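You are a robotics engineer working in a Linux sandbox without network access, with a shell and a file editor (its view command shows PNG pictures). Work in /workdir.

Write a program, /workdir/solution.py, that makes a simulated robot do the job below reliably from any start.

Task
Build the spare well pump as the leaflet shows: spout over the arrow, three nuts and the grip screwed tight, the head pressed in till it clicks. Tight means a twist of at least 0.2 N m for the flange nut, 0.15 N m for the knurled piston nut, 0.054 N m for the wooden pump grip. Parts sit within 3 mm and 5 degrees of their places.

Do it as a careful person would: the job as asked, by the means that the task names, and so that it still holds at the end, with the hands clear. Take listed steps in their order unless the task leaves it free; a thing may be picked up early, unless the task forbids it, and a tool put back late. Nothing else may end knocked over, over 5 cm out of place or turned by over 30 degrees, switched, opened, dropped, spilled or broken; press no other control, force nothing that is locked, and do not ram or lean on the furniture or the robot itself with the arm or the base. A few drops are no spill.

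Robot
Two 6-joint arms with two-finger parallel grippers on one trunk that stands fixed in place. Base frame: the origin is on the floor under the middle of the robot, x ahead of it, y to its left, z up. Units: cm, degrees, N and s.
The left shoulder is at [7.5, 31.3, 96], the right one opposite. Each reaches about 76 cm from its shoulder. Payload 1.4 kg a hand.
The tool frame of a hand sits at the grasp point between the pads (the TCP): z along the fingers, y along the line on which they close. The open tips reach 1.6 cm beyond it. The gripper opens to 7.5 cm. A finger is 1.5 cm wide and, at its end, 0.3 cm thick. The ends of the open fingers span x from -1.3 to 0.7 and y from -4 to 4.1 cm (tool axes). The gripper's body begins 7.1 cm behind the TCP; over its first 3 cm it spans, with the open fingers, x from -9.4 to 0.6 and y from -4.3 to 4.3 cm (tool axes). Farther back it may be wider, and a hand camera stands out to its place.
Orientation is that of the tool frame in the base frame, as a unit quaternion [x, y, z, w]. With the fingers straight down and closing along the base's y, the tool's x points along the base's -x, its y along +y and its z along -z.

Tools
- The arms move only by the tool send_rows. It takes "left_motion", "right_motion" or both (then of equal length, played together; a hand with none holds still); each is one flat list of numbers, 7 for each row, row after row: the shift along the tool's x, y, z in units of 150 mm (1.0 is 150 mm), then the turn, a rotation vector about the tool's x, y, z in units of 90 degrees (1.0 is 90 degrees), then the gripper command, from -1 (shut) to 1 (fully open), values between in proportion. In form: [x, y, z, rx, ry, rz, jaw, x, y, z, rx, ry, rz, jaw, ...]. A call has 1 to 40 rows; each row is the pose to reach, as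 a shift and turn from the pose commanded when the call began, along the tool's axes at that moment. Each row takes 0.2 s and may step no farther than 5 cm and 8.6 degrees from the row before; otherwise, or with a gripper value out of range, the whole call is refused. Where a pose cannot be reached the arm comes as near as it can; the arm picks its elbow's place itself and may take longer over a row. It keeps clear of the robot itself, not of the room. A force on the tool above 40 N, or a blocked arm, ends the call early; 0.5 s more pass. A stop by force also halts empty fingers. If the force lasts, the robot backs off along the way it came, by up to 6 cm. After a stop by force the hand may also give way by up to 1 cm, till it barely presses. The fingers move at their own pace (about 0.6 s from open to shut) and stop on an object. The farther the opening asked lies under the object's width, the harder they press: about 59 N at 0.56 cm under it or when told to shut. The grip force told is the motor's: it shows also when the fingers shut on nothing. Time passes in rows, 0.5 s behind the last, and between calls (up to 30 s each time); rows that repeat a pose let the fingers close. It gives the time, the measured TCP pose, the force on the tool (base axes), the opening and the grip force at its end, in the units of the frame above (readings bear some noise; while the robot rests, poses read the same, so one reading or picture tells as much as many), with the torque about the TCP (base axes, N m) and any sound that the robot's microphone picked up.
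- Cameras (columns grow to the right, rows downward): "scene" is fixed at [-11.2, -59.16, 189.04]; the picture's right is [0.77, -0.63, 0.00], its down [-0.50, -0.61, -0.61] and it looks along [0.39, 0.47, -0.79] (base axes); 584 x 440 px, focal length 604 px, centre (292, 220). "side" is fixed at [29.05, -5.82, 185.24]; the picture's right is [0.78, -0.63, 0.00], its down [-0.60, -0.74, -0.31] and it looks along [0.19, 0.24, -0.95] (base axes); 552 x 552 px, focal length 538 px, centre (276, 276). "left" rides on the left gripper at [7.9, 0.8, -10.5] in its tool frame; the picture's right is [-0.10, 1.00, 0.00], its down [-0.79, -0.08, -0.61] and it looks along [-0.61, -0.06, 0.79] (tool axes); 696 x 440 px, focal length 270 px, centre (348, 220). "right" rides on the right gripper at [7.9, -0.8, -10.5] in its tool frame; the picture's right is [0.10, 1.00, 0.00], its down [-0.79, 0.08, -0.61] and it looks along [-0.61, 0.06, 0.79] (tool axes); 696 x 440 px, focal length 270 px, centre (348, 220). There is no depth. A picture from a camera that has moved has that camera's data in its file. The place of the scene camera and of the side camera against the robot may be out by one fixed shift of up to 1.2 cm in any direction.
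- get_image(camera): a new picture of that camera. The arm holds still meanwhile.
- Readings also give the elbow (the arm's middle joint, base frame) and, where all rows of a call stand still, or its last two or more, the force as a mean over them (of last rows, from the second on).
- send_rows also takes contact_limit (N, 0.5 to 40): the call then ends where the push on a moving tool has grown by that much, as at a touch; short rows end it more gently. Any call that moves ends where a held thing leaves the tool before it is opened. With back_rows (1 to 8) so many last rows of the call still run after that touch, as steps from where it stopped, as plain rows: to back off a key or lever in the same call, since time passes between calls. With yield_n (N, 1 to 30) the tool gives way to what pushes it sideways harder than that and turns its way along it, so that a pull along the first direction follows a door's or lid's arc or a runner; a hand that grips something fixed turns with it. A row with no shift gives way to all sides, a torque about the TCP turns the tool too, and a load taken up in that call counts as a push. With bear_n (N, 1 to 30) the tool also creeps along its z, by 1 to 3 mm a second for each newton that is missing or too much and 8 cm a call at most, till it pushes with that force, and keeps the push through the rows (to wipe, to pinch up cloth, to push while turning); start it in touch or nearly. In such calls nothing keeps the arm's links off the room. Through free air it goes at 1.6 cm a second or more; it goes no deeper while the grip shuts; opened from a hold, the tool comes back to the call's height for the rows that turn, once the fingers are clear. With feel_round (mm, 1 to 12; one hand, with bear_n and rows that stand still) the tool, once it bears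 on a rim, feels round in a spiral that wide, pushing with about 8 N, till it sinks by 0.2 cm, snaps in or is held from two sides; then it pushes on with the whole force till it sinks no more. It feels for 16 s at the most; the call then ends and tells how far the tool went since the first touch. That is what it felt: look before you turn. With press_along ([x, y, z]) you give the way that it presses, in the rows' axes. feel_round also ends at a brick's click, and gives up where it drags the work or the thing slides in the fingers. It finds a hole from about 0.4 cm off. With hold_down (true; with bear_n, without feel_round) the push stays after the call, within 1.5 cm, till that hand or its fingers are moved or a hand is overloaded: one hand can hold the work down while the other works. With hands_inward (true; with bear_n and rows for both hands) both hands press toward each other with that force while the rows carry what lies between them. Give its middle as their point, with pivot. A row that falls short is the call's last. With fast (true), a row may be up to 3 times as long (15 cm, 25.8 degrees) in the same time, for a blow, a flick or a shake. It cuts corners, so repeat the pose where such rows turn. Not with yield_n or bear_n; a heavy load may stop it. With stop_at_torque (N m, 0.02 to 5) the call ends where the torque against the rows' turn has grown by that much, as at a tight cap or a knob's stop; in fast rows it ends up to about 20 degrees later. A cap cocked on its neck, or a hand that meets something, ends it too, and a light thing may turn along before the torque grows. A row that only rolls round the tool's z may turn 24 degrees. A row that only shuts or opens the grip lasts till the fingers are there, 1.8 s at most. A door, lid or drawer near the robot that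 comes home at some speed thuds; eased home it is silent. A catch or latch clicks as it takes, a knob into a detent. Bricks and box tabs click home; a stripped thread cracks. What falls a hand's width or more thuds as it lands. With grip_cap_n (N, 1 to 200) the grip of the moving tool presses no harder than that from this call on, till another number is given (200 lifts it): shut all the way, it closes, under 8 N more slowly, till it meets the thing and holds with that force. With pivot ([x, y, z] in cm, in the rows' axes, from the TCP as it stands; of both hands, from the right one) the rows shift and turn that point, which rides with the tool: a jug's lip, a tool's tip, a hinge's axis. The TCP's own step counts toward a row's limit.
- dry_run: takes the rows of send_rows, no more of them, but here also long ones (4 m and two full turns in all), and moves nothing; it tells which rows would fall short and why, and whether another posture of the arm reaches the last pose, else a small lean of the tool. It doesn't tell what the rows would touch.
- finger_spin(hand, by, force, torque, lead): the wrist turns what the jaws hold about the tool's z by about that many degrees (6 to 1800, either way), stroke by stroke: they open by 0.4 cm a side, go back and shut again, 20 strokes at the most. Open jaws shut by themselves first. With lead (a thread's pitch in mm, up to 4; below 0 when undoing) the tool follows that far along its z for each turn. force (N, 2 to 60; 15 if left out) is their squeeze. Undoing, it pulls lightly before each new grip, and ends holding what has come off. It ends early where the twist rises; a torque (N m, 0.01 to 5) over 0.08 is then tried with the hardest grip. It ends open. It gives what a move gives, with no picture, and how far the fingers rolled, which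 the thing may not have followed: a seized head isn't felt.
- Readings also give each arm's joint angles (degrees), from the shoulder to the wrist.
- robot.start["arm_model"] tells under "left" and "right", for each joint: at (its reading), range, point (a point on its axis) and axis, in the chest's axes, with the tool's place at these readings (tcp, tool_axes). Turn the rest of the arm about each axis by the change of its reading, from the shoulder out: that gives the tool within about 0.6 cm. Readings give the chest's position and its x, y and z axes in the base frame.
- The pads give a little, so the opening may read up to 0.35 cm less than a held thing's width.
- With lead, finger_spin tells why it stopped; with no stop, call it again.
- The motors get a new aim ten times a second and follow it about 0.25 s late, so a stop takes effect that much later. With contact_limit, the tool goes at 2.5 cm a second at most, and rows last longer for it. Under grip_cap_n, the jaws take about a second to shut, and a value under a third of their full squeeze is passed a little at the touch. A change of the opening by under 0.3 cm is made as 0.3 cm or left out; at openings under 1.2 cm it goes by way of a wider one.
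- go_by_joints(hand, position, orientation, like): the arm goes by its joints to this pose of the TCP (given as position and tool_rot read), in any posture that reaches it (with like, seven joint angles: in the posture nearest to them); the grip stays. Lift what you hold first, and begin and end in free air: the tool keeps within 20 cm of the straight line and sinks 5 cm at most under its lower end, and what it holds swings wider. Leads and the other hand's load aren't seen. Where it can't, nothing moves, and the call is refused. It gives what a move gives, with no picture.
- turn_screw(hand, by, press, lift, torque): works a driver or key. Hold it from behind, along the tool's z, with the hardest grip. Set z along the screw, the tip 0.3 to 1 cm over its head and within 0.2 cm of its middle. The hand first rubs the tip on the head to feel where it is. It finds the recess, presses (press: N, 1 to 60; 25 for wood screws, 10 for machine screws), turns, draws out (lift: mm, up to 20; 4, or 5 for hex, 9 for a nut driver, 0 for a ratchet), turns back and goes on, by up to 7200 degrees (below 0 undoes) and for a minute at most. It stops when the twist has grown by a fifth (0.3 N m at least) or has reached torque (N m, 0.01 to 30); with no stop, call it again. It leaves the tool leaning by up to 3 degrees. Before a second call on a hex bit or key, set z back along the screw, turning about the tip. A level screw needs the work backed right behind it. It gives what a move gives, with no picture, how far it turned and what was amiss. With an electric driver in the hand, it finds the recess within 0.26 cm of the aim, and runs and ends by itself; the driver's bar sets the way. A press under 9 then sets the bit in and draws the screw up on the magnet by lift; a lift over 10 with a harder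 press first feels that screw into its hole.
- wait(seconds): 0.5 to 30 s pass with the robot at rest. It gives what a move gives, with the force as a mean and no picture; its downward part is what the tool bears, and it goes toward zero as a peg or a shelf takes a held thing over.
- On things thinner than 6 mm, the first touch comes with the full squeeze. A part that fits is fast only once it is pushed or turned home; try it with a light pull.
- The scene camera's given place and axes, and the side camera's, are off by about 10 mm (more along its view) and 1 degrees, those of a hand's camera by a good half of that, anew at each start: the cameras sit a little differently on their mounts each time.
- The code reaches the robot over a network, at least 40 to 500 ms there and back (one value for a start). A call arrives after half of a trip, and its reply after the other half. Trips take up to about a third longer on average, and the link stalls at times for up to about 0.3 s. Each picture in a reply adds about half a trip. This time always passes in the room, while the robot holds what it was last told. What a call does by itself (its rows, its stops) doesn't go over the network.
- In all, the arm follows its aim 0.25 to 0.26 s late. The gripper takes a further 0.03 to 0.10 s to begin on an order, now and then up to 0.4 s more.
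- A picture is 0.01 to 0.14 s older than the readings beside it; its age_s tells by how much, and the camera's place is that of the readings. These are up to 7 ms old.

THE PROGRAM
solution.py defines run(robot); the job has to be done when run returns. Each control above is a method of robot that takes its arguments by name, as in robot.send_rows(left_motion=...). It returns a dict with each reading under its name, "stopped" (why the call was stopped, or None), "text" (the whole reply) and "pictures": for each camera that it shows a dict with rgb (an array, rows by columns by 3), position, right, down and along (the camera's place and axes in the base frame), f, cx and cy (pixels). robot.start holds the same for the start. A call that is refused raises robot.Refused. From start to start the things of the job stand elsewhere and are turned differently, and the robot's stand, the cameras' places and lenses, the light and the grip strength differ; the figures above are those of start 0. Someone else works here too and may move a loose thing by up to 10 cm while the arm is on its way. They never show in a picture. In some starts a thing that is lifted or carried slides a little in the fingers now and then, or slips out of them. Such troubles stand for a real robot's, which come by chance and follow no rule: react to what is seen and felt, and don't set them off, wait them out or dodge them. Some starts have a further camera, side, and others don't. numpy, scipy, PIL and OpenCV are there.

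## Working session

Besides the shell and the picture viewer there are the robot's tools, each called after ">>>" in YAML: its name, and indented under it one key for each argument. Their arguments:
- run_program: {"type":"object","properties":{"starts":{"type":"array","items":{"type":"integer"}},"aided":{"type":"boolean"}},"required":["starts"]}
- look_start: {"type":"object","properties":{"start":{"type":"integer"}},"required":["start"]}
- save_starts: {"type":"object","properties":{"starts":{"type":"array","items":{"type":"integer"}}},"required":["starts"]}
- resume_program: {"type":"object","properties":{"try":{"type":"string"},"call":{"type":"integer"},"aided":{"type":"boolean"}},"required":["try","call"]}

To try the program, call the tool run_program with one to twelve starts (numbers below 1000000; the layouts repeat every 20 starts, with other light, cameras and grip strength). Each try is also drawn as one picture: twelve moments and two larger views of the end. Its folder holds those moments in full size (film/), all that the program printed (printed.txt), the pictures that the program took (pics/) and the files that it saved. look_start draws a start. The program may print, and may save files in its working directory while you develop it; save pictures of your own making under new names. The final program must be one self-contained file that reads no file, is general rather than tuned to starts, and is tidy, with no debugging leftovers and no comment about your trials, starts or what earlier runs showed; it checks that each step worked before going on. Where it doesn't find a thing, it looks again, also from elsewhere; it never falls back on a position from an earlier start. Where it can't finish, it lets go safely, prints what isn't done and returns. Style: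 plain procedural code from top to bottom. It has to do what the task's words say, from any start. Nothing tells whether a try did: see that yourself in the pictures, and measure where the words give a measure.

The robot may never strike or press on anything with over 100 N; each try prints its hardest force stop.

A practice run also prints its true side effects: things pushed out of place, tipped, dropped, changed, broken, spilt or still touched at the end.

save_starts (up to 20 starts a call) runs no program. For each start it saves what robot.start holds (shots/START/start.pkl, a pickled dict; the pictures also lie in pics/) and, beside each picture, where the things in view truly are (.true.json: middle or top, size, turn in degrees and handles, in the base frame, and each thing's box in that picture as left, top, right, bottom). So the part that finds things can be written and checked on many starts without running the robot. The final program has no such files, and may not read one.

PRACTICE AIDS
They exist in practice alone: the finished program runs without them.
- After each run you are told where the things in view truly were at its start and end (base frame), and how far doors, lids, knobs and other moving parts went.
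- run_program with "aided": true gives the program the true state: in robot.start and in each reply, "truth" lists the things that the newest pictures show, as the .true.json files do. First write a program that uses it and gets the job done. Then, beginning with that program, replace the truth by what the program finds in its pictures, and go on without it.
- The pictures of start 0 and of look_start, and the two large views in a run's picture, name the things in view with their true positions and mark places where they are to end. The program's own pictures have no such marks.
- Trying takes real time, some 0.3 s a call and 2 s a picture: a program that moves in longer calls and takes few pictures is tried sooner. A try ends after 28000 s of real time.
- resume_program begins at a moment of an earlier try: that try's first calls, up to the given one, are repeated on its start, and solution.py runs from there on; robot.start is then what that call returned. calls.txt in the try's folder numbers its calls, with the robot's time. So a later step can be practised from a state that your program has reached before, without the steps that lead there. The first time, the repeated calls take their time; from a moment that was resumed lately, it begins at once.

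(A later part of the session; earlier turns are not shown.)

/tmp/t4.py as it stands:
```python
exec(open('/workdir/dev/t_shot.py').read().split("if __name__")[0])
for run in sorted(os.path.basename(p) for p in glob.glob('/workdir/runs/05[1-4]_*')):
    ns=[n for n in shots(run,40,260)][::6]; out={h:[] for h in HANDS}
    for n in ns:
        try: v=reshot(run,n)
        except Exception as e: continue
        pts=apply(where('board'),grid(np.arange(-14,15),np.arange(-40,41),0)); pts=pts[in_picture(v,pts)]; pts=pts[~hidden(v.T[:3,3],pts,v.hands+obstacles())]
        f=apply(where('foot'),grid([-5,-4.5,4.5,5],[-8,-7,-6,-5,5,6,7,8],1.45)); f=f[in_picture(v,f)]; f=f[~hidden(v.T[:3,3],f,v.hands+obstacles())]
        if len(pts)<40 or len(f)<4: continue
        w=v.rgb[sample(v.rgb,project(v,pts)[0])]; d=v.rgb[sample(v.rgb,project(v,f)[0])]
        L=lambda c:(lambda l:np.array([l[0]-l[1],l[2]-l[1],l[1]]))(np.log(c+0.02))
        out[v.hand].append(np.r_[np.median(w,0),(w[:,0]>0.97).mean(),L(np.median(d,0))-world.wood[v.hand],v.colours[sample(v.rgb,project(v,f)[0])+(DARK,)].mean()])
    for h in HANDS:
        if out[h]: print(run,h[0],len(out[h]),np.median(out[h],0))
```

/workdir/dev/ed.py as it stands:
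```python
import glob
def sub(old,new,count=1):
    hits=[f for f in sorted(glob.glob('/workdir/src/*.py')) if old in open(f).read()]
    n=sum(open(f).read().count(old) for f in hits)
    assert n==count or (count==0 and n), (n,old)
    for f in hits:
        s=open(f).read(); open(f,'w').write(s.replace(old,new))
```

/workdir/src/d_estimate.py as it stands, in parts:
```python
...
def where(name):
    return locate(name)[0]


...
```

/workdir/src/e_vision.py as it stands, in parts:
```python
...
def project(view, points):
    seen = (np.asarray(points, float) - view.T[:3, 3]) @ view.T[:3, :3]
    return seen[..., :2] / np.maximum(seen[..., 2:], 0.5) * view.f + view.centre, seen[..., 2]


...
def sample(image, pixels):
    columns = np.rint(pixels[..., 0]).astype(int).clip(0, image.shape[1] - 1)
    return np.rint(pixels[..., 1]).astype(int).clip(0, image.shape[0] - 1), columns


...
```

```bash
cd /workdir; cat src/m_run.py; cat src/g_plan.py; cat dev/t_find.py; cat dev/hook.py; cat dev/x7.py
```

```text
# ---------------------------------------------------------------- the survey

# Two sets of places to look from, for the left hand: point, heading, pitch and opening.
LOOKOUTS = ((((30, 10, 106), 0, 18, 0.0), ((34, 15, 100), 35, 10, OPEN), ((38, 28, 100), 0, 15, 0.0),
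             ((36, 22, 101), -65, 18, OPEN)),
            (((36, 44, 99), -25, 20, OPEN), ((44, 30, 98), -35, 25, 0.0), ((30, 20, 98), -10, 0, OPEN),
             ((38, 8, 102), -15, 25, 0.0)))


def arrow_shows(T, views):
    """How much lighter than the plate the place of the white arrow is, if the foot is at the pose T."""
    arrow, plate = (apply(T, level([(3.8, -y), (3.8, y), (4.3, -y / 2), (4.3, y / 2)], 1.45)) for y in (0.4, 4))
    score = 0
    for view in views:
        seen = in_picture(view, arrow) & ~hidden(view.T[:3, 3], arrow, view.hands + [(SHAPES['foot'], T)])
        light, dark = (view.tone[sample(view.tone, project(view, points)[0])].min(1) for points in (arrow, plate))
        score += (light[seen] - np.median(dark) - 0.12).sum()
    return score


def face_foot(views, earlier):
    """Turns the foot's model, which fits either way round, as it was earlier or else as its arrow shows."""
    ways = where('foot'), where('foot') @ turn(Z, 180)
    lay('foot', max(ways, key=lambda T: arrow_shows(T, views) if earlier is None else T[:3, 0] @ earlier[:3, 0]))


def seam_shows(T, view):
    """How sharply the picture changes where the knurled half begins, if the nut is at the pose T."""
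    rings = apply(T, [circle(1.2, z) for z in np.linspace(1.04, 1.29, 6)])
    seen = ~hidden(view.T[:3, 3], apply(T, circle(1.25, 1.29)), view.hands + obstacles() + [(SHAPES['board'], where('board'))])
    tones = cv2.remap(view.tone, project(view, rings)[0].astype(np.float32), None, cv2.INTER_LINEAR)
    return norm(np.diff(tones, axis=0))[:, seen].sum()


def face_knurl():
    """Looks closely at the lying knurled nut, whose model fits either way round, and turns that as its seam shows."""
    middle = apply(where('knurl'), MARKS['knurl'][1])
    hand = 'left' if middle[1] > 0 else 'right'
    watch(hand, middle)
    view = look(hand)
    expect('knurl', view)
    ways = where('knurl'), where('knurl') @ shift(z=2.58) @ turn(X, 180)
    lay('knurl', max(ways, key=lambda T: seam_shows(T, view)))
    digest(view)


def look_round():
    views = []
    park_both()
    for hand, s in SIDE.items():
        for (x, y, z), heading, pitch, gap in LOOKOUTS[world.surveys % 2]:
            T = aim((x, y * s, z), heading * s, pitch)
            if find_way(hand, T, OPEN):
                travel(hand, T, gap)
                views.append(picture(hand))
        park(hand)
    world.surveys += 1
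    return views


def is_lost(name, reports):
    if name not in world.frames:
        return True
    verdicts = [report[name] for report in reports if name in report and not report[name].vague]
    missed = sum(v.size for v in verdicts if poor(v)) > sum(v.size for v in verdicts if not poor(v))
    return (any if world.frames[name].parent is None else all)((missed, world.misses[name] >= MISSES))


def survey(views):
    """Finds the board and every part that isn't where it was last seen."""
    if 'board' not in world.frames:
        if not any(find_board(view) for view in views):
            raise Trouble('the board is not to be seen')
        for hand in HANDS:
            find_lens(hand, [view for view in views if view.hand == hand])
    things_may_slide(2)
    reports, earlier = digest_again(views), where('foot') if 'foot' in world.frames else None
    for view in views:
        paint(view)
    for group in (LARGE_PARTS, LARGE_PARTS, SMALL_PARTS):
        lost = [name for name in group if is_lost(name, reports)]
        lost = [name for name in lost if 'foot' not in lost or name not in carried('foot')]
        found = search(lost, views)
        if 'foot' in found:
            digest_again(views)
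            face_foot(views, earlier)
        elif 'foot' in lost:
            raise Trouble('the foot is not to be seen')
        for name in group:
            world.misses[name] = MISSES if name in lost and name not in found and not on_seat(name, 1.5) else 0
            if name in found:
                world.covered.discard(name)
                world.done = [step for step in world.done if step.part != name or name == 'foot' and on_seat('barrel')]
            elif on_seat(name, 1.5) and (world.frames[name].parent is None or name in lost):
                seat(name, SEATS[name].rest, (0.1, 0.1, 0.2, 1, 1, 5))
        reports = digest_again(views) if lost else reports
    for name in ('gasket', 'grip'):
        if name in world.frames:
            world.racks.setdefault(name, where(name))


# ---------------------------------------------------------------- the job

def free_hands():
    """Opens empty hands, and leaves what the others hold on its seat or on the board."""
    for hand in HANDS:
        if hand not in world.grasp and where(hand)[2, 3] < 97 and world.jaw[hand] < OPEN:
            set_jaws(hand, max(world.gap[hand] + 1.4, world.jaw[hand]), 2, grip_cap_n=200)
            withdraw(hand)
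    for hand, grasp in list(world.grasp.items()):
        if grasp.part == 'piston' and (carried('piston') or on_seat('piston')):
            return_piston()
        elif on_seat(grasp.part):
            let_go(hand, SEATS[grasp.part].base)
        else:
            set_down(hand)


def begin(robot):
    world.robot, world.reply = robot, robot.start
    start_filter(robot.start)
    world.sent, world.jaw = dict(world.read), dict.fromkeys(HANDS, OPEN)
    world.trim = {hand: np.eye(4) for hand in HANDS}
    world.grasp, world.misses, world.failures, world.done = {}, Counter(), Counter(), []
    world.racks, world.track = {}, []
    world.surveys, world.clicked = 0, False


def work():
    """Goes through the steps; after a trouble it frees the hands, looks round and takes the step up again."""
    unsure = not world.surveys
    while len(world.done) < len(STEPS):
        step = next(step for step in STEPS if step not in world.done)
        needed = PARTS if step is STEPS[0] else ('foot', step.part)
        try:
            if unsure or any(world.misses[name] >= MISSES for name in needed):
                free_hands()
                survey(look_round())
                for name in needed:
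                    if world.misses[name] >= MISSES:
                        raise Trouble(f'the {name} is not to be seen')
                if where('knurl')[2, 2] < 0.5 and not world.misses['knurl']:
                    face_knurl()
                unsure = False
            else:
                step.action()
                world.done.append(step)
        except (Trouble, world.robot.Refused) as trouble:
            print(f'While trying to {step.label}: {trouble}.')
            world.failures[step.label] += 1
            unsure = True
            if world.failures[step.label] > 5:
                return


def run(robot):
    begin(robot)
    work()
    for closing in (free_hands, park_both):
        try:
            closing()
        except (Trouble, robot.Refused) as trouble:
            print(f'While clearing the hands: {trouble}.')
    left = [step.label for step in STEPS if step not in world.done]
    print('Not done: ' + '; '.join(left) + '.' if left else 'The pump is built.')


# ---------------------------------------------------------------- keeping clear

LEAFLET = shape([loft(level(rectangle(16.5, 45, -23, 23), -1.2), level(rectangle(31, 45, -23, 23), 27), WOOD)], 50.0)
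TRUNK = shape([slab(rectangle(-20, 17.8, -45, 45), 50, 88, DARK), tube(10, 88, 140, DARK, x=-8)]
              + [tube(8, 88, 100, DARK, *shoulder(hand)[:2]) for hand in HANDS], 50.0)
# Balls that cover the gripper's body, its wrist and its camera: x, y, z and radius.
BALLS = np.array([(x, y, -8.2, 2.2) for x in (-7.4, -4.3, -1.2) for y in (-2.3, 2.3)]
                 + [(-4.4, 0, -12, 3.2), (-4.4, 0, -16.6, 3.6), (-8.5, 0, -16.6, 4.2), (0.5, 0, -11, 1.0),
                    (3, 0, -11, 0.8), (5.5, 0, -11, 0.8), (8.5, 0.8, -11.2, 1.6)])
# The radius of a forearm, and the further room that the robot keeps between it and the other arm.
FOREARM, ELBOW_ROOM = 4.5, 3.0


def hand_balls(hand, poses, gap):
    """Middles and radii of balls that cover a hand and its forearm, for many poses."""
    points = [apply(shift(y=side * gap / 2), FINGERS[side].at[::3]) for side in (1, -1)]
    points += [[(x, side * (gap / 2 + 2.4), z) for x in (-9.3, -6, -2.5, 0.9) for z in (-6, -9)] for side in (1, -1)]
    points = np.vstack(points)
    radii = np.r_[0.7 * np.clip(-(points[:, 2] + 1) / 5, 0, 1), BALLS[:, 3], np.full(5, FOREARM)]
    points = np.vstack([points, BALLS[:, :3] * (1, SIDE[hand], 1)])
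    middles = points @ poses[:, :3, :3].transpose(0, 2, 1) + poses[:, None, :3, 3]
    return np.concatenate([middles, forearm(hand, poses)], 1), radii


def carried(holder):
    """The parts that ride with a hand or with another part."""
    held = [name for name in PARTS if name in world.frames and world.frames[name].parent == holder]
    return held + [rider for name in held for rider in carried(name)]


def obstacles(skip=()):
    bodies = [(SHAPES[name], where(name)) for name in PARTS if name in world.frames and name not in skip]
    return bodies + ([(LEAFLET, where('board'))] if 'board' in world.frames else [])


def clearance(hand, poses, gap, bodies, load=(), other=None):
    """For each pose, how far a hand and its load are from the top, the bodies, the other hand and the end of reach."""
    poses = np.array(poses)
    readings = poses @ (inverse(where(hand)) @ shift(*world.errors[hand][18:]) @ world.read[hand])
    readings[:, :3, 3] -= world.errors[hand][18:]
    result = joints(hand, readings)[1] / 2 - 1
    reached = result > -1
    if reached.any():
        poses = poses[reached]
        middles, radii = hand_balls(hand, poses, gap)
        if len(load):
            middles = np.concatenate([middles, load @ poses[:, :3, :3].transpose(0, 2, 1) + poses[:, None, :3, 3]], 1)
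            radii = np.r_[radii, np.zeros(len(load))]
        points = middles.reshape(-1, 3)
        free = distance(points, bodies + [(TRUNK, np.eye(4))], 8.5) - np.tile(0.7 * (radii == BALLS[-1, 3]), len(poses))
        free = np.minimum(free, points[:, 2] - ground(points) + 0.3)
        if other is not None:
            apart = distance_to_hand(points, OTHER[hand], other) - np.tile(ELBOW_ROOM * (radii == FOREARM), len(poses))
            free = np.minimum(free, apart)
        result[reached] = np.minimum(result[reached], (free.reshape(len(poses), -1) - radii).min(1))
    return result


def distance_to_hand(points, hand, T):
    middles, radii = hand_balls(hand, T[None], world.gap[hand])
    result = distance(points, hand_bodies(T, world.gap[hand]), 12.0)
    for middle, radius in zip(middles[0][radii > 0.75], radii[radii > 0.75]):
        result = np.minimum(result, norm(points - middle) - radius - ELBOW_ROOM * (radius == FOREARM))
    return result


def load_points(hand):
    points = [apply(inverse(where(hand)) @ where(name), SHAPES[name].at[::5]) for name in carried(hand)]
    return np.vstack(points) if points else ()


def natural(hand, T, offset, share):
    """A pose moved from T toward the shoulder, aside and up, and turned by some share toward the arm's own direction."""
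    out = unit((T[:3, 3] - shoulder(hand)) * (1, 1, 0))
    point = T[:3, 3] + offset @ np.array([-out, np.cross(Z, out), Z])
    pitch = between(T[:3, 2], -Z)
    easy = aim(point, bearing(out), pitch if carried(hand) else max(pitch, 45))
    T = shift(*point - T[:3, 3]) @ T
    return T @ pose(share * step_of(inverse(T) @ easy))


def find_way(hand, goal, gap):
    """The shortest of many ways by which a hand gets to a goal untouched, with its load over the table, or None."""
    start, bodies, load, other = where(hand), obstacles(carried(hand)), load_points(hand), where(OTHER[hand])
    ends = clearance(hand, [start, goal], gap, bodies, load, other) - 0.25
    chance, ways, top = np.random.default_rng(1), [[start, goal]], max(start[2, 3], goal[2, 3])
    for i in range(600):
        size, vias = 3 + i / 24, []
        for T in (start, goal):
            offset = size * chance.uniform((-0.5, -0.6, 0), (1, 0.6, 1)) * (1, i % 3 == 0, 1)
            vias.append(natural(hand, T, offset + (top - T[2, 3]) * chance.integers(2) * Z, max(chance.uniform(-0.5, 1), 0)))
        ways.append([start] + (vias, vias[:1], vias[1:], vias)[i % 4] + [goal])
    if len(load):
        rim = min(inside_board(start[:3, 3]), inside_board(goal[:3, 3]), 0) - 0.1
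        ways = [way for way in ways if min(inside_board(T[:3, 3]) for T in way) > rim]
    ways.sort(key=lambda way: sum(norm(b[:3, 3] - a[:3, 3]) for a, b in zip(way, way[1:])))
    for berth in (2.0, 0.6):
        for way in ways:
            poses = [start] + [T for a, b in zip(way, way[1:]) for T in glide(a, b, 1.5, 6.0)]
            gone = np.r_[0, np.cumsum(norm(np.diff([T[:3, 3] for T in poses], axis=0)))]
            need = np.minimum(berth, np.minimum(ends[0] + 0.15 * gone, ends[1] + 0.15 * (gone[-1] - gone)))
            if all((clearance(hand, poses[k::4], gap, bodies, load, other) >= need[k::4]).all()
                   for k in (2, 0, 1, 3) if k < len(poses)):
                return way[1:]
    return None
from off import *
from lay import layout
out={}
for d in sorted(glob.glob('../runs/009_*')+glob.glob('../runs/007_*')):
    s=int(d.split('start')[1])
    if len(sys.argv)>1 and str(s) not in sys.argv: continue
    L=pickle.load(open(d+'/log.pkl','rb'))
    st=L[-1][1] if L[-1][0]=='start' else pickle.load(open(f'../shots/{s}/start.pkl','rb'))
    L=[l for l in L if l[0]!='start']; t0=time.time()
    begin(SimpleNamespace(start=st)); TP=truth_poses(layout(s%20)); V=[]
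    for tag,r,last in L:
        h=list(r['pictures'])[0]
        for k in HANDS: note_pose(k,read_pose(last,k)); world.gap[k]=last[k+'_finger_gap']
        v=new_view(h,r['pictures'][h]); paint(v); v.raw=r['pictures'][h]['rgb']
        V.append(v)
    t1=time.time(); survey(V); R=digest_again(V); t2=t3=time.time()
    B=TP['board'][0]@inverse(where('board')); txt=''
    for n in PARTS:
        if n not in world.frames: txt+=f' {n}:MISSING'; continue
        T=B@where(n); mid=MID[n.rstrip('12')]
        e=min(norm(apply(T,mid)-apply(TP[m][0],mid)) for m in TP if m.rstrip('12')==n.rstrip('12'))
        txt+=f' {n[:3]} {e:.2f}'+(f'/t{between(T[:3,2],Z):.0f}v{TP[n][1]}' if TP[n][1]>3 or between(T[:3,2],Z)>2 else '')+(f'/y{wrap(bearing(T[:3,0])-bearing(TP[n][0][:3,0])):.0f}' if n in('foot','barrel') else '')
    print(s,f'{t1-t0:.0f}+{t2-t1:.0f}+{t3-t2:.0f}s',txt); print('     poor:',[(i,n,round(float(x.met),2),round(float(x.tint),2)) for i,r in enumerate(R) for n,x in r.items() if poor(x)])
    print('     lens',*[step_of(inverse(LENS[h])@world.frames[h+' lens'].T) for h in HANDS],'fingers',np.array([r[v.hand].met for v,r in zip(V,R)]))
    out[s]=([dict(hand=v.hand,raw=v.raw,T=v.T,read=v.read[v.hand],gap=v.gap[v.hand],lens=world.frames[v.hand+' lens'].T.copy(),met=np.mean([x.met for x in r.values()])) for v,r in zip(V,R)],{n:where(n) for n in world.frames if n in SHAPES})
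    if len(sys.argv)>1:
        for i,v in enumerate(V): cv2.imwrite(f'../v/b{i}.png',draw(v))



# ================= dev hooks
import pickle, os, time, json
np.set_printoptions(precision=2, suppress=True, linewidth=200)
DEV = SimpleNamespace(calls=0, log=None, truth=None, n=0, save=True, t0=time.time(), cap=4800, fails=99)
TN={'pump foot':'foot','rubber gasket':'gasket','brass poppet':'poppet','pump barrel':'barrel','pump piston':'piston','leather seal':'seal','flange nut':'nut','knurled piston nut':'knurl','pump head':'head','wooden pump grip':'grip','pump board':'board'}
def L(*a):
    if DEV.log is None: DEV.log = open('log.txt', 'w')
    print(*a, file=DEV.log, flush=True)
def P(*a):
    print(*a); L(*a)
def extra(r):
    return [l for l in r['text'].split('\n') if l.strip() and not l.startswith(('t:', 'left_', 'right_', 'chest', 'left joints allow', 'right joints allow', 'stops so far', 'stopped in'))]
def hp(T):
    return f'({T[0,3]:.2f} {T[1,3]:.2f} {T[2,3]:.2f} h{heading_of(T):.1f} p{between(T[:3,2],-Z):.1f} r{np.degrees(np.arcsin(T[2,1])):.1f})'
class Rob:
    def __init__(s, r): s.r = r; s.start = r.start; s.Refused = r.Refused
    def __getattr__(s, n):
        f = getattr(s.r, n)
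        def g(**k):
            DEV.calls += 1
            if time.time() - DEV.t0 > DEV.cap: P('dev: real-time cap'); raise Stop()
            r = f(**k); DEV.last = r
            if 'truth' in r and r['truth']: DEV.truth = r['truth']
            if n == 'get_image': DEV.pic = r['pictures'][k['camera']]
            return r
        return g
_send = send
def send(legs, **o):
    d = _send(legs, **o); r = world.reply
    for h, rows in legs.items():
        e = world.read[h] @ inverse(rows[-1][0])
        L(f"#{DEV.calls} t{r['t']:.0f} {h[0]} n{len(rows)} {hp(where(h))} lag{world.read[h][:3,3]-rows[-1][0][:3,3]} {step_of(e)[3:].round(1)} F{r[h+'_force']} T{r[h+'_wrist_torque']} g{r[h+'_finger_gap']}/{r[h+'_grip_force']}", o or '', r['stopped'] or '', extra(r) or '')
    return d
def draw(view, k=2):
    im = cv2.resize((view.rgb[:,:,::-1]**0.8*255).astype(np.uint8), None, fx=k, fy=k, interpolation=cv2.INTER_CUBIC)
    bodies = scene_bodies({})
    for (body,T),(idx,o) in zip(bodies, visible_edges(view,bodies,bodies)):
        if body is CARRIAGE or not len(idx): continue
        for u in trace(view,body,T,idx).pixels: cv2.circle(im,tuple(((u+0.5)*k-0.5).round().astype(int)),1,(0,255,0),-1)
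    return im[::-1,::-1].copy()
def rep(r): return ' '.join(f'{n[:4]}:{v.size:.0f}/{v.met*100:.0f}'+(f'/t{v.tint*100:.0f}!' if poor(v) else '') for n,v in r.items() if v.size>60 or n in HANDS)
def pp(T): return f'({T[0,3]:.2f} {T[1,3]:.2f} {T[2,3]:.2f} tilt{between(T[:3,2],Z):.1f}@{bearing(T[:3,2]):.0f} yaw{bearing(T[:3,0]):.1f})'
_look = look
def look(hand):
    before = where(hand); bh = {n: where(n) for h in HANDS for n in carried(h)[:1] if n in SEATS}
    v = _look(hand)
    L(f'#{DEV.calls} look {hand[0]} dT{step_of(inverse(before)@where(hand))}', rep(v.report), '|', *[f'{n} d{where(n)[:3,3]-T[:3,3]} off{where(n)[:3,3]-entry(n)} tilt{between(where(n)[:3,2],Z):.1f}' for n,T in bh.items()])
    if DEV.save: cv2.imwrite(f'o{DEV.calls:04d}.jpg', draw(v))
    return v
def truth(*names):
    for t in DEV.truth or ():
        if TN.get(t['name']) in names or not names: P('   truth', {k: v for k, v in t.items() if k not in ('box', 'size')})
def checkpoint(tag):
    d = dict(vars(world)); d.pop('robot'); d['calls'] = DEV.calls
    pickle.dump(d, open(f'ck_{tag}.pkl', 'wb')); P(f"== {tag} call {DEV.calls} t {world.reply['t']:.0f} real {time.time()-DEV.t0:.0f}")
def restore(robot, path):
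    d = pickle.load(open('/workdir/runs/' + path, 'rb')); DEV.calls = d.pop('calls'); vars(world).update(d); world.robot = Rob(robot); note(robot.start); world.grasp = getattr(world, 'grasp', {})
def snap(cam):
    world.robot.get_image(camera=cam)
_picture = picture
def picture(hand):
    d = dict(vars(world)); d.pop('robot'); d['reply'] = {k: v for k, v in d['reply'].items() if k != 'pictures'}
    d.pop('views', None); d.pop('done', None)
    state = pickle.dumps(d)
    v = _picture(hand)
    if DEV.save:
        pic = dict(DEV.pic); pic['rgb'] = cv2.imencode('.png', np.asarray(pic['rgb']), [cv2.IMWRITE_PNG_COMPRESSION, 1])[1]
        pickle.dump((hand, state, pic), open(f's{DEV.calls:04d}.pkl', 'wb'))
    return v
def rel(n, b='foot'): P(n, 'on', b, pp(inverse(where(b)) @ where(n)))

def _logged(name, fmt):
    f = globals()[name]
    def g(*a, **k):
        L(f'>> {name}', fmt(*a)); return f(*a, **k)
    globals()[name] = g
_logged('reach', lambda h, k, hold: f'{h} {k} {hp(where(GRASPS[k].part) @ hold)}')
_logged('drag', lambda k, w, h, hold: f'{k} {w} {h} foot {pp(where("foot"))} guess {pp(dragged(where("foot"), k, w)[-1])}')
_logged('find_foot', lambda h, g, s: f'guess {pp(g)}')
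_logged('begin_strokes', lambda h, j: f'{h} {j.key} {j.first} {j.last} p{between(j.hold[:3,2],-Z):.0f}')
_logged('set_down', lambda h, *a: f'{h} {world.grasp[h].part}')
_logged('park', lambda h, *a: h)
_logged('watch', lambda h, *a: h)
_logged('face_knurl', lambda: '')
_logged('enter', lambda h, n, *a: f'{h} {n}')
_logged('sinks', lambda h, n, hd, d: f'{h} {n} {d}')
_hs = hard_stroke
def hard_stroke(h, j, e):
    v = _hs(h, j, e); L(f'>> felt {h} {j.key} {v:.2f}'); return v
_tg = twist_grip
def twist_grip(h, o):
    v = _tg(h, o); L(f'>> felt {h} grip {v:.2f}'); return v
_nd = nudged
def nudged(v, n, s):
    r = _nd(v, n, s)
    if r: L('>> nudged', r)
    return r
_logged('free_hands', lambda: '')
_logged('search', lambda n, v: n)
_logged('expect', lambda n, *v: n + ' ' + ' '.join(f'{x.report[n].size:.0f}/{x.report[n].met:.2f}/{x.report[n].tint:.2f}' for x in v if n in x.report))
_logged('lay', lambda n, T: f'{n} {pp(T)}')
_logged('seat', lambda n, d, *a: f'{n} {d:.2f}')
_survey = survey
def survey(views):
    _survey(views)
    for n in PARTS:
        if n in world.frames: L('   ', n, pp(where(n)), world.frames[n].parent, world.misses[n] or '')
    checkpoint(f'survey{world.surveys}')
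def _step(i, step):
    f = step.action
    def g():
        L(f'>>>> {step.label}')
        try: f()
        except Exception as e:
            import traceback; L('!!!!', repr(e), [x.name for x in traceback.extract_tb(e.__traceback__) if x.name != 'g'])
            if isinstance(e, Trouble) and world.failures[step.label] + 1 >= DEV.fails: P('dev: stop after', repr(e)); raise Stop()
            raise
        if step.part in SEATS: L('   ', step.part, f'depth {depth_of(step.part):.2f}', pp(inverse(where('foot')) @ where(step.part)))
        checkpoint(f's{i}', i)
        if i == DEV.stop: raise Stop()
    step.action = g
class Stop(Exception): pass
DEV.stop = 99
for _i, _s in enumerate(STEPS): _step(_i, _s)
def checkpoint(tag, i=None):
    d = dict(vars(world)); d.pop('robot'); d['calls'] = DEV.calls
    d['reply'] = {k: v for k, v in d['reply'].items() if k != 'pictures'}
    d['done'] = [STEPS.index(s) for s in world.done] + ([i] if i is not None else [])
    d['grasp'] = {h: [k for k in GRASPS if GRASPS[k] is g][0] for h, g in world.grasp.items()}
    pickle.dump(d, open(f'ck_{tag}.pkl', 'wb')); L(f"== {tag} call {DEV.calls} t {world.reply['t']:.0f} real {time.time()-DEV.t0:.0f}")
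def restore(robot, path):
    d = pickle.load(open('/workdir/runs/' + path, 'rb')); DEV.calls = d.pop('calls'); vars(world).update(d); world.robot = Rob(robot); note(robot.start)
    world.racks = getattr(world, 'racks', None) or {n: T for n, (b, T) in zip(('gasket', 'grip'), world.fixtures)}; world.track = getattr(world, 'track', [])
    world.done = [STEPS[i] for i in world.done]; world.grasp = {h: GRASPS[k] for h, k in world.grasp.items()}
_run = run
def full(robot, stop=99, resume=None):
    global begin
    DEV.stop = stop
    if resume:
        begin = lambda r: restore(robot, resume)
    try: _run(Rob(robot))
    except Stop: pass
    print(f"t {world.reply['t']:.0f} calls {DEV.calls} real {time.time()-DEV.t0:.0f}")
def run(robot):
    DEV.fails=2; full(robot)
```

```bash
cd /workdir; cat src/l_steps.py; cat src/k_foot.py
```

```text
# ---------------------------------------------------------------- the steps of the leaflet

def sits_right(name):
    return on_seat(name) and depth_of(name) > SEATS[name].home - 0.25 and between(where(name)[:3, 2], Z) < 5


def lay_in(name):
    """Lowers the gasket, the poppet or the barrel onto the foot."""
    if sits_right(name):
        park_both()
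        watch('left', entry(name))
        expect(name, look('left'))
    else:
        hand, heading = bring_in(name)
        go(hand, held_at(name, heading, 0.5 * (name == 'gasket') - SEATS[name].home), step=0.4)
        let_go(hand, 'foot')
        if name == 'gasket':
            seat(name, SEATS[name].home, (0.1, 0.1, 0.1, 0.5, 0.5, 1))
        else:
            loosen(name, (0.1, 0.1, 0.3, 1, 1, 1))
        expect(name, *look_both(hand))
    if not sits_right(name):
        raise Trouble(f'the {name} does not sit right')
    world.covered |= {'gasket': {'gasket'}, 'barrel': {'poppet'}}.get(name, set())


def put_on_nut(name):
    if where('nut1')[1, 3] < where('nut2')[1, 3] and not on_seat('nut1') and not on_seat('nut2'):
        left, right = where('nut2'), where('nut1')
        lay('nut1', left)
        lay('nut2', right)
    if not on_seat(name):
        hand, _ = bring_in(name)
        let_go(hand, 'foot')
        find_on_seat(name, [picture(hand) for hand in HANDS])


def tighten_nuts():
    jobs = {hand: find_strokes(hand, name, (60, 65, 55, 50, 45)) for hand, name in zip(HANDS, ('nut1', 'nut2'))}
    for group in [jobs] if not world.failures['tighten the flange nuts'] else [{hand: jobs[hand]} for hand in HANDS]:
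        run_down(group)
        for hand, job in group.items():
            tighten(hand, job, 0.28)


def lower_piston(hand, heading):
    go(hand, held_at('piston', heading, 0.2 - SEATS['piston'].home), step=0.6)
    slacken(hand)
    look_both(hand)
    if depth_of('piston') < SEATS['piston'].home - 1:
        raise Trouble('the piston does not go down the barrel')
    let_go(hand, 'barrel')
    seat('piston', SEATS['piston'].home, (0.15, 0.15, 0.03, 0.5, 0.5, 0.1))
    world.covered |= set(carried('piston'))
    expect('piston', *look_both(hand))


def insert_piston():
    lower_piston(*bring_in('piston'))


def thread_on(name):
    """Lets the seal or the knurled nut down the rod as far as the barrel's mouth, and lets it slide on from there."""
    if not on_seat(name) or depth_of(name) < 8:
        hand, heading = bring_in(name)
        go(hand, upright(inverse(world.frames[name].T), entry('piston') + 0.3 * Z, heading), step=0.4)
        look_at_seat(hand, name)
        if not on_seat(name):
            raise Trouble(f'the {name} is not on the rod')
        if depth_of(name) > 5:
            go(hand, upright(inverse(world.frames[name].T), entry('piston') - 0.3 * Z, heading), step=0.2)
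        else:
            go(hand, where(hand), step=0.4)
        let_go(hand, 'piston')
        piston_may_lean()
        if depth_of(name) < 6 and all(shows(name, view) for view in look_both(hand)):
            raise Trouble(f'the {name} does not slide down the rod')
    seat(name, SEATS[name].rest, (0.05, 0.05, 0.1, 1, 1, 0.1))
    world.covered.add(name)
    world.misses[name] = 0
    look_both('left')


def raise_piston(hand, height):
    heading = heading_of(where(hand))
    go(hand, held_at('piston', heading, height), step=0.8)
    settle(hand, shift(z=height + depth_of('piston')) @ where(hand), [world.grasp[hand].pads], 0.25, 1.0)
    slacken(hand)
    if height < 0:
        centre('piston')


def tighten_knurl():
    """Runs the nut down while a hand holds the rod, and tightens it while a hand holds the piston's disc."""
    take_from('right', 'piston', 70, 85)
    raise_piston('right', -0.9)
    watch('left', apply(where('piston'), (0, 0, 3)))
    look_both('right')
    world.covered -= {'seal', 'knurl'}
    view = picture('left')
    find_on_seat('knurl', [view])
    expect('seal', view)
    run_down({'left': find_strokes('left', 'knurl', (90, 80))})
    withdraw('left')
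    raise_piston('right', 2.6)
    look_both('right')
    take_from('left', 'disc', -65, 90)
    job = find_strokes('right', 'knurl', (80, 90, 70))
    begin_strokes('right', job)
    tighten('right', job, 0.2)
    return_piston()


def return_piston():
    """Lets the piston that a hand holds back down the barrel."""
    hand = world.frames['piston'].parent
    if world.grasp[hand] is GRASPS['disc']:
        hand = OTHER[hand]
        take_from(hand, 'piston', -60 * SIDE[hand], 85)
    heading = heading_of(where(hand))
    watch(OTHER[hand], entry('piston'))
    if not on_seat('piston'):
        enter(hand, 'piston', heading)
    lower_piston(hand, heading)


def press_head():
    hand, heading = bring_in('head')

    def over_mouth(height):
        return upright(inverse(world.frames['head'].T), entry('piston') + height * Z, heading)

    if depth_of('head') < 5.5:
        go(hand, over_mouth(0.5), step=0.4)
        watch(OTHER[hand], entry('piston'))
        for _ in range(2):
            look_at_seat(hand, 'head')
            settle(hand, over_mouth(0.3), holes('head'), 0.06)
        world.clicked = False
        go(hand, over_mouth(-0.5), step=0.15)
    for force in (12, 19, 25, 29, 33):
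        if not world.clicked:
            push(hand, [(over_mouth(-0.5), entry('piston'), -force * Z)])
    push(hand, [(over_mouth(-0.5), entry('piston'), 0 * Z)])
    let_go(hand, 'barrel')
    loosen('head', (0.1, 0.1, 0.3, 1, 1, 0))
    expect('head', *look_both(hand))
    if not world.clicked or depth_of('head') < SEATS['head'].home - 0.25 or between(where('head')[:3, 2], Z) > 4:
        raise Trouble('the head has not clicked home')


def twist_grip(hand, holder):
    """Bears down on the grip and turns it against the held rod; gives the twist that this takes."""
    T, point, felt = where(hand), where('grip')[:3, 3], []
    for force in (0, 14):
        if force:
            shut_on(holder, GRASPS['neck'], 200)
        for angle in (0, -12, -24):
            push(hand, [(turn(Z, angle, point) @ T, point, -force * Z)])
        felt.append(twist_on(hand, 'grip'))
        set_jaws(holder, GRASPS['neck'].width + 1.4, 2)
        push(hand, [(turn(Z, angle, point) @ T, point, 0 * Z) for angle in (-24, 0)])
    return felt[1] - felt[0]


def square_grip(hand, job):
    """Turns the piston by its neck until the grip is in line with the studs."""
    middle, span = (job.first + job.last) / 2, job.last - job.first
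    for _ in range(5):
        skew = np.clip((bearing(where('foot')[:3, 0]) - bearing(where('grip')[:3, 0]) + 90) % 180 - 90, -span, span)
        if abs(skew) < 2.5:
            return
        make_room(hand)
        go(hand, stroke_pose(job, middle), job.gap)
        send({hand: sweep(hand, job, middle, middle - skew / 2, job.gap, 8)})
        set_jaws(hand, 0.0, 3)
        send({hand: sweep(hand, job, middle - skew / 2, middle + skew / 2, 0.0, 16)})
        set_jaws(hand, job.gap, 2)
        world.frames['grip'].T = world.frames['grip'].T @ turn(Z, skew)
        loosen('grip', (0.1, 0.1, 0, 0, 0, 8))
        withdraw(hand)
        watch(OTHER[hand], apply(where('grip'), GRASPS['grip'].point))
        expect('grip', *look_both(hand))
    raise Trouble('the grip is not in line with the studs')


def screw_on_grip():
    """Holds the grip on the rod while the other hand turns the rod into it."""
    hand, heading = bring_in('grip')
    other = OTHER[hand]
    go(hand, held_at('grip', heading, -0.3 - max(depth_of('grip'), SEATS['grip'].rest)), step=0.15)
    look_at_seat(hand, 'grip')
    job = find_strokes(other, 'neck', (92, 85))
    job.first, job.last = job.last, job.first
    for degrees in [1900] + 6 * [750]:
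        begin_strokes(other, job)
        for _ in range(degrees // (3 * (job.last - job.first))):
            three_strokes({other: job})
        go(other, stroke_pose(job, (job.first + job.last) / 2))
        twist = twist_grip(hand, other)
        withdraw(other)
        go(hand, held_at('grip', heading, -SEATS['grip'].home - 0.3), step=0.2)
        look_at_seat(hand, 'grip')
        if twist > 0.1 and depth_of('grip') > SEATS['grip'].home - 0.15:
            break
    else:
        raise Trouble('the grip does not get tight')
    let_go(hand, 'barrel')
    expect('grip', *look_both(hand))
    square_grip(other, job)


STEPS = [SimpleNamespace(label=label, part=part, action=action) for label, part, action in (
    ('bring the foot within reach', 'foot', place_foot),
    ('lay the gasket on', 'gasket', partial(lay_in, 'gasket')),
    ('put the poppet in', 'poppet', partial(lay_in, 'poppet')),
    ('set the barrel on', 'barrel', partial(lay_in, 'barrel')),
    ('put the first flange nut on', 'nut1', partial(put_on_nut, 'nut1')),
    ('put the second flange nut on', 'nut2', partial(put_on_nut, 'nut2')),
    ('tighten the flange nuts', 'barrel', tighten_nuts),
    ('put the piston in', 'piston', insert_piston),
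    ('put the seal on', 'seal', partial(thread_on, 'seal')),
    ('put the knurled nut on', 'knurl', partial(thread_on, 'knurl')),
    ('tighten the knurled nut', 'knurl', tighten_knurl),
    ('press the head in', 'head', press_head),
    ('screw the grip on', 'grip', screw_on_grip))]


# ---------------------------------------------------------------- bringing the foot within reach of both hands

# Drawn by a stud, the foot turns about a point this far along the line of its studs; the pull that it takes.
TRAIL, PULL = 18.0, 11.0


def strain(points):
    """How far a place for the foot is outside of where both hands work at ease."""
    far = np.max([norm((points - shoulder(hand))[..., :2]) for hand in HANDS], 0)
    return np.max([far - 56.5, points[..., 0] - 52.5, 50.5 - points[..., 0], 0 * far], 0)


def foot_goal():
    """The nearest handy pose at which the foot is free on the board, its arrow toward the robot."""
    outline = SHAPES['foot'].at[::10] * (-1, -1, 0)
    bodies = obstacles(['foot', *SMALL_PARTS, *carried('foot')]) + racks()
    spots = grid(np.arange(46, 70), np.arange(-12, 25), BOARD_TOP)
    for spot in spots[np.argsort(4 * strain(spots) + norm(spots - where('foot')[:3, 3]))]:
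        if inside_board(outline + spot).min() > 0 and distance(outline + spot + 2 * Z, bodies, 6).min() > 4.5:
            return shift(*spot) @ turn(Z, 180)
    raise Trouble('there is no room for the foot')


def dragged(T, key, way):
    """The poses through which the foot goes when a stud is drawn along a straight way."""
    poses, count = [T], int(norm(way)) + 1
    for _ in range(count):
        stud = apply(poses[-1], GRASPS[key].point)
        line = unit((stud - poses[-1][:3, 3]) * (1, 1, 0))
        angle = np.degrees(np.cross(line, way / count)[2] / TRAIL)
        poses.append(shift(*way / count) @ turn(Z, angle, stud) @ poses[-1])
    return poses


def next_drag(T, goal):
    """Which stud to draw next and along what way, or None if the foot is near enough to its goal."""
    skew = wrap(bearing(goal[:3, 0]) - bearing(T[:3, 0]))
    near = norm((goal - T)[:2, 3])
    if abs(skew) < 10 and (near < 1.5 or near < 4 and strain(T[:3, 3]) < 2):
        return None
    ahead = goal @ turn(Z, np.clip(skew, -50, 50) - skew)
    ways = {key: (apply(ahead, GRASPS[key].point) - apply(T, GRASPS[key].point)) * (1, 1, 0) for key in ('stud1', 'stud2')}
    for key, way in ways.items():
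        across = np.cross(Z, unit((apply(T, GRASPS[key].point) - T[:3, 3]) * (1, 1, 0)))
        way += across * np.clip(skew / 15, -5, 5) * (abs(skew) > 30)
    key = max(ways, key=lambda key: norm(ways[key]))
    return key, ways[key] * min(1, 12 / norm(ways[key]))


def foot_track(goal):
    poses = [where('foot')]
    for _ in range(20):
        drag = next_drag(poses[-1], goal)
        if drag:
            poses += dragged(poses[-1], *drag)[2::2]
    return [(SHAPES['foot'], T) for T in poses + [goal]]


def off_track(name, track):
    """Tells whether a part is out of the way of the foot, and, if it is the standing piston, of the hands."""
    points = apply(where(name), SHAPES[name].at[::5])
    points[:, 2] = BOARD_TOP + 0.7
    if name == 'piston' and where(name)[2, 2] > 0.5:
        return distance(points, track, 9).min() > 5 and norm((lanes() - where(name)[:3, 3])[:, :2]).min() > 7.5
    return distance(points, track, 9).min() > 2


def find_foot(hand, guess, stud):
    """Finds how the foot has turned about the stud by which it was drawn."""
    view, moves = picture(hand), grid(*[np.arange(-1.5, 1.6, 0.3)] * 2, 0)
    turned = [turn(Z, angle, stud) @ guess for angle in range(-24, 25, 3)]
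    masked = [(view, uncovered(view, view.hands))]
    scores = np.array([match(SHAPES['foot'], T, moves, masked, 0.15) for T in turned])
    i, j = np.unravel_index(scores.argmax(), scores.shape)
    lay('foot', shift(*moves[j]) @ turned[i])
    view.report = digest(view)
    expect('foot', view)


def plan_drag(goal):
    """The stud, the way, the hand and the hold for the next drag, or None."""
    key, way = next_drag(where('foot'), goal)
    other = 'stud1' if key == 'stud2' else 'stud2'
    for key, way in ((key, way), (key, way / 2), (other, 6 * unit((goal - where('foot'))[:3, 3]))):
        poses, point = dragged(where('foot'), key, way), GRASPS[key].point

        def rate(hand, holds):
            return np.min([clearance(hand, shift(*apply(T, point) - apply(poses[0], point)) @ poses[0] @ holds,
                                     GRASPS[key].opening, obstacles(['foot']) + [(FAR_STUD[key], T)]) - 0.5
                           for T in (poses[0], poses[len(poses) // 2], poses[-1])], 0)

        taker = choose_hold(key, poses[0], (40, 30, 50, 60), rate)
        if taker:
            return key, way, *taker
    return None


def drag(key, way, hand, hold):
    reach(hand, key, hold)
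    shut_on(hand, GRASPS[key], 200)
    start, stud = where(hand), apply(where('foot'), GRASPS[key].point)
    steps = np.linspace(0, 1, int(norm(way) / 0.7) + 2)
    for share, pull in ((steps[:1], PULL), (steps[1:], PULL), (steps[-1:], 0)):
        if not push(hand, [(shift(*way * s) @ start, stud + way * s, pull * unit(way)) for s in share]):
            break
    moved = (where(hand) - start)[:3, 3] * (1, 1, 0)
    set_jaws(hand, GRASPS[key].opening, 2)
    go(hand, shift(z=3) @ where(hand) @ shift(z=-5))
    find_foot(hand, dragged(where('foot'), key, moved)[-1], stud + moved)


def place_foot():
    goal = foot_goal()
    world.site = goal[:3, 3]
    for _ in range(30):
        if not next_drag(where('foot'), goal):
            world.site, world.track = where('foot')[:3, 3], []
            return
        track = foot_track(goal)
        world.track = track[::3] + track[-1:]
        blocking = [name for name in SMALL_PARTS if not on_seat(name) and not off_track(name, track)]
        if blocking:
            name = min(blocking, key=lambda name: where(name)[0, 3] - 50 * (name == 'piston'))
            move_aside(name, partial(off_track, name, track))
        else:
            plan = make_way(partial(plan_drag, goal))
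            if not plan:
                raise Trouble('the foot is out of reach')
            drag(*plan)
    raise Trouble('the foot does not get to its place')
```

```bash
cd /workdir; cp -r src v/src_old_6; cd dev; cat > /tmp/e1.py <<'EOF'
from ed import sub
sub("""        wood = logs[sample(logs, project(view, points)[0])]
        low, high = np.percentile(wood[:, 2], band)
        wood = np.median(wood[(wood[:, 2] >= low) & (wood[:, 2] <= high)], 0)
""","""        pixels = sample(logs, project(view, points)[0])
        tones, sound = logs[pixels], ~glaring[pixels]
        wood = typical(tones, band)
        if sound.sum() > 20:
            wood[:2] = typical(tones[sound], band)[:2]
""")
sub("""    logs = np.log(view.rgb + 0.02)
""","""    logs, glaring = np.log(view.rgb + 0.02), view.rgb[..., 0] > 0.96
""")
sub("""        away = ((r * r""","""        r = np.where(glaring, np.maximum(r, 0), r)
        away = ((r * r""")
sub('''def paint(view):
    """Gives each pixel its chances of being of each colour, with the board's wood as the reference."""
''','''def typical(tones, band):
    """The median of those tones whose brightness lies between two percentiles."""
    low, high = np.percentile(tones[:, 2], band)
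    return np.median(tones[(tones[:, 2] >= low) & (tones[:, 2] <= high)], 0)


def paint(view):
    """Gives each pixel its chances of being of each colour, with the board's wood as the reference.

    Where the light is so bright that red is at its limit, the true red may be any higher.
    """
''')
EOF
OMP_NUM_THREADS=1 python /tmp/t4.py > /tmp/t4_old.txt 2>&1; PYTHONPATH=. python /tmp/e1.py; cat /tmp/t4_old.txt; sed -i 's/try: v=reshot(run,n)/try: v=reshot(run,n); world.wood.clear(); paint(v); world.wood[v.hand]/' /tmp/t4.py; OMP_NUM_THREADS=1 python /tmp/t4.py
```

```text
051_start1 l 6 [ 0.72  0.66  0.54  0.   -0.12  0.23 -0.85  0.99]
051_start1 r 6 [ 0.71  0.61  0.46  0.   -0.14  0.25 -1.13  0.99]
051_start13 l 5 [ 0.81  0.75  0.63  0.   -0.13  0.23 -0.76  1.  ]
051_start13 r 3 [ 0.69  0.62  0.51  0.   -0.13  0.22 -0.68  0.99]
051_start15 l 8 [ 0.91  0.84  0.66  0.04 -0.12  0.23 -0.87  1.  ]
051_start15 r 2 [ 0.7   0.65  0.51  0.   -0.1   0.23 -1.04  1.  ]
051_start9 l 2 [ 0.72  0.66  0.55  0.   -0.1   0.21 -0.73  1.  ]
051_start9 r 13 [ 0.82  0.72  0.58  0.   -0.12  0.25 -0.92  0.99]
052_start0 l 6 [ 0.82  0.73  0.57  0.   -0.13  0.24 -0.79  0.99]
052_start0 r 1 [ 0.82  0.71  0.54  0.   -0.12  0.24 -0.68  0.99]
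052_start19 l 6 [ 0.85  0.79  0.67  0.09 -0.12  0.23 -0.78  1.  ]
052_start19 r 1 [ 0.7   0.66  0.58  0.   -0.13  0.24 -0.5   0.97]
052_start2 l 2 [ 0.83  0.74  0.57  0.   -0.1   0.23 -0.79  0.94]
052_start2 r 2 [ 0.82  0.74  0.56  0.   -0.1   0.22 -0.66  0.99]
052_start6 l 5 [ 0.87  0.72  0.53  0.   -0.1   0.2  -0.78  1.  ]
052_start6 r 3 [ 0.89  0.77  0.58  0.12 -0.12  0.23 -0.7   1.  ]
053_start0 l 7 [ 0.82  0.73  0.56  0.   -0.11  0.24 -0.84  0.99]
053_start0 r 4 [ 0.77  0.67  0.52  0.   -0.12  0.24 -1.11  1.  ]
053_start15 l 7 [ 0.95  0.88  0.69  0.23 -0.11  0.24 -0.81  0.99]
053_start15 r 1 [ 0.62  0.57  0.46  0.   -0.12  0.22 -0.79  1.  ]
053_start19 l 3 [ 0.87  0.81  0.69  0.13 -0.12  0.22 -0.63  0.99]
053_start19 r 7 [ 0.75  0.71  0.62  0.   -0.12  0.24 -0.9   1.  ]
053_start2 l 5 [ 0.84  0.76  0.57  0.   -0.11  0.22 -0.67  0.99]
053_start2 r 3 [ 0.84  0.75  0.56  0.   -0.12  0.24 -0.81  0.99]
054_start100 l 7 [ 0.9   0.8   0.62  0.   -0.11  0.23 -0.83  0.99]
054_start100 r 2 [ 0.94  0.85  0.66  0.23 -0.12  0.23 -0.92  1.  ]
054_start103 l 6 [ 0.99  0.95  0.78  0.62 -0.06  0.18 -0.69  0.83]
054_start103 r 3 [ 1.    0.98  0.81  0.73 -0.02  0.2  -0.85  0.95]
054_start106 l 6 [ 0.91  0.81  0.64  0.09 -0.12  0.23 -0.83  1.  ]
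054_start106 r 1 [ 0.88  0.8   0.63  0.12 -0.1   0.23 -1.21  1.  ]
054_start119 l 3 [ 0.91  0.84  0.68  0.12 -0.11  0.22 -0.67  1.  ]
054_start119 r 7 [ 0.87  0.8   0.64  0.   -0.12  0.23 -0.81  1.  ]
051_start1 l 6 [ 0.72  0.66  0.54  0.   -0.12  0.23 -0.85  0.99]
051_start1 r 6 [ 0.71  0.61  0.46  0.   -0.14  0.25 -1.13  0.99]
051_start13 l 5 [ 0.81  0.75  0.63  0.   -0.13  0.24 -0.76  1.  ]
051_start13 r 3 [ 0.69  0.62  0.51  0.   -0.13  0.22 -0.68  0.99]
051_start15 l 8 [ 0.91  0.84  0.66  0.04 -0.12  0.23 -0.87  1.  ]
051_start15 r 2 [ 0.7   0.65  0.51  0.   -0.1   0.23 -1.04  1.  ]
051_start9 l 2 [ 0.72  0.66  0.55  0.   -0.1   0.21 -0.73  1.  ]
051_start9 r 13 [ 0.82  0.72  0.58  0.   -0.13  0.25 -0.92  0.99]
052_start0 l 6 [ 0.82  0.73  0.57  0.   -0.13  0.24 -0.79  0.99]
052_start0 r 1 [ 0.82  0.71  0.54  0.   -0.12  0.24 -0.68  0.99]
052_start19 l 6 [ 0.85  0.79  0.67  0.09 -0.13  0.23 -0.78  1.  ]
052_start19 r 1 [ 0.7   0.66  0.58  0.   -0.13  0.24 -0.5   0.97]
052_start2 l 2 [ 0.83  0.74  0.57  0.   -0.1   0.23 -0.79  0.94]
052_start2 r 2 [ 0.82  0.74  0.56  0.   -0.1   0.22 -0.66  0.99]
052_start6 l 5 [ 0.87  0.72  0.53  0.   -0.1   0.2  -0.78  1.  ]
052_start6 r 3 [ 0.89  0.77  0.58  0.12 -0.12  0.23 -0.7   1.  ]
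053_start0 l 7 [ 0.82  0.73  0.56  0.   -0.11  0.24 -0.84  0.99]
053_start0 r 4 [ 0.77  0.67  0.52  0.   -0.12  0.24 -1.11  1.  ]
053_start15 l 7 [ 0.95  0.88  0.69  0.23 -0.13  0.24 -0.81  0.99]
053_start15 r 1 [ 0.62  0.57  0.46  0.   -0.12  0.22 -0.79  1.  ]
053_start19 l 3 [ 0.87  0.81  0.69  0.13 -0.12  0.22 -0.63  1.  ]
053_start19 r 7 [ 0.75  0.71  0.62  0.   -0.12  0.24 -0.9   1.  ]
053_start2 l 5 [ 0.84  0.76  0.57  0.   -0.11  0.22 -0.67  0.99]
053_start2 r 3 [ 0.84  0.75  0.56  0.   -0.12  0.24 -0.81  0.99]
054_start100 l 7 [ 0.9   0.8   0.62  0.   -0.12  0.23 -0.83  0.99]
054_start100 r 2 [ 0.94  0.85  0.66  0.23 -0.12  0.24 -0.92  1.  ]
054_start103 l 6 [ 0.99  0.95  0.78  0.62 -0.11  0.22 -0.69  0.97]
054_start103 r 3 [ 1.    0.98  0.81  0.73 -0.13  0.24 -0.85  0.99]
054_start106 l 6 [ 0.91  0.81  0.64  0.09 -0.12  0.23 -0.83  1.  ]
054_start106 r 1 [ 0.88  0.8   0.63  0.12 -0.11  0.23 -1.21  1.  ]
054_start119 l 3 [ 0.91  0.84  0.68  0.12 -0.12  0.22 -0.67  1.  ]
054_start119 r 7 [ 0.87  0.8   0.64  0.   -0.12  0.24 -0.81  1.  ]
```

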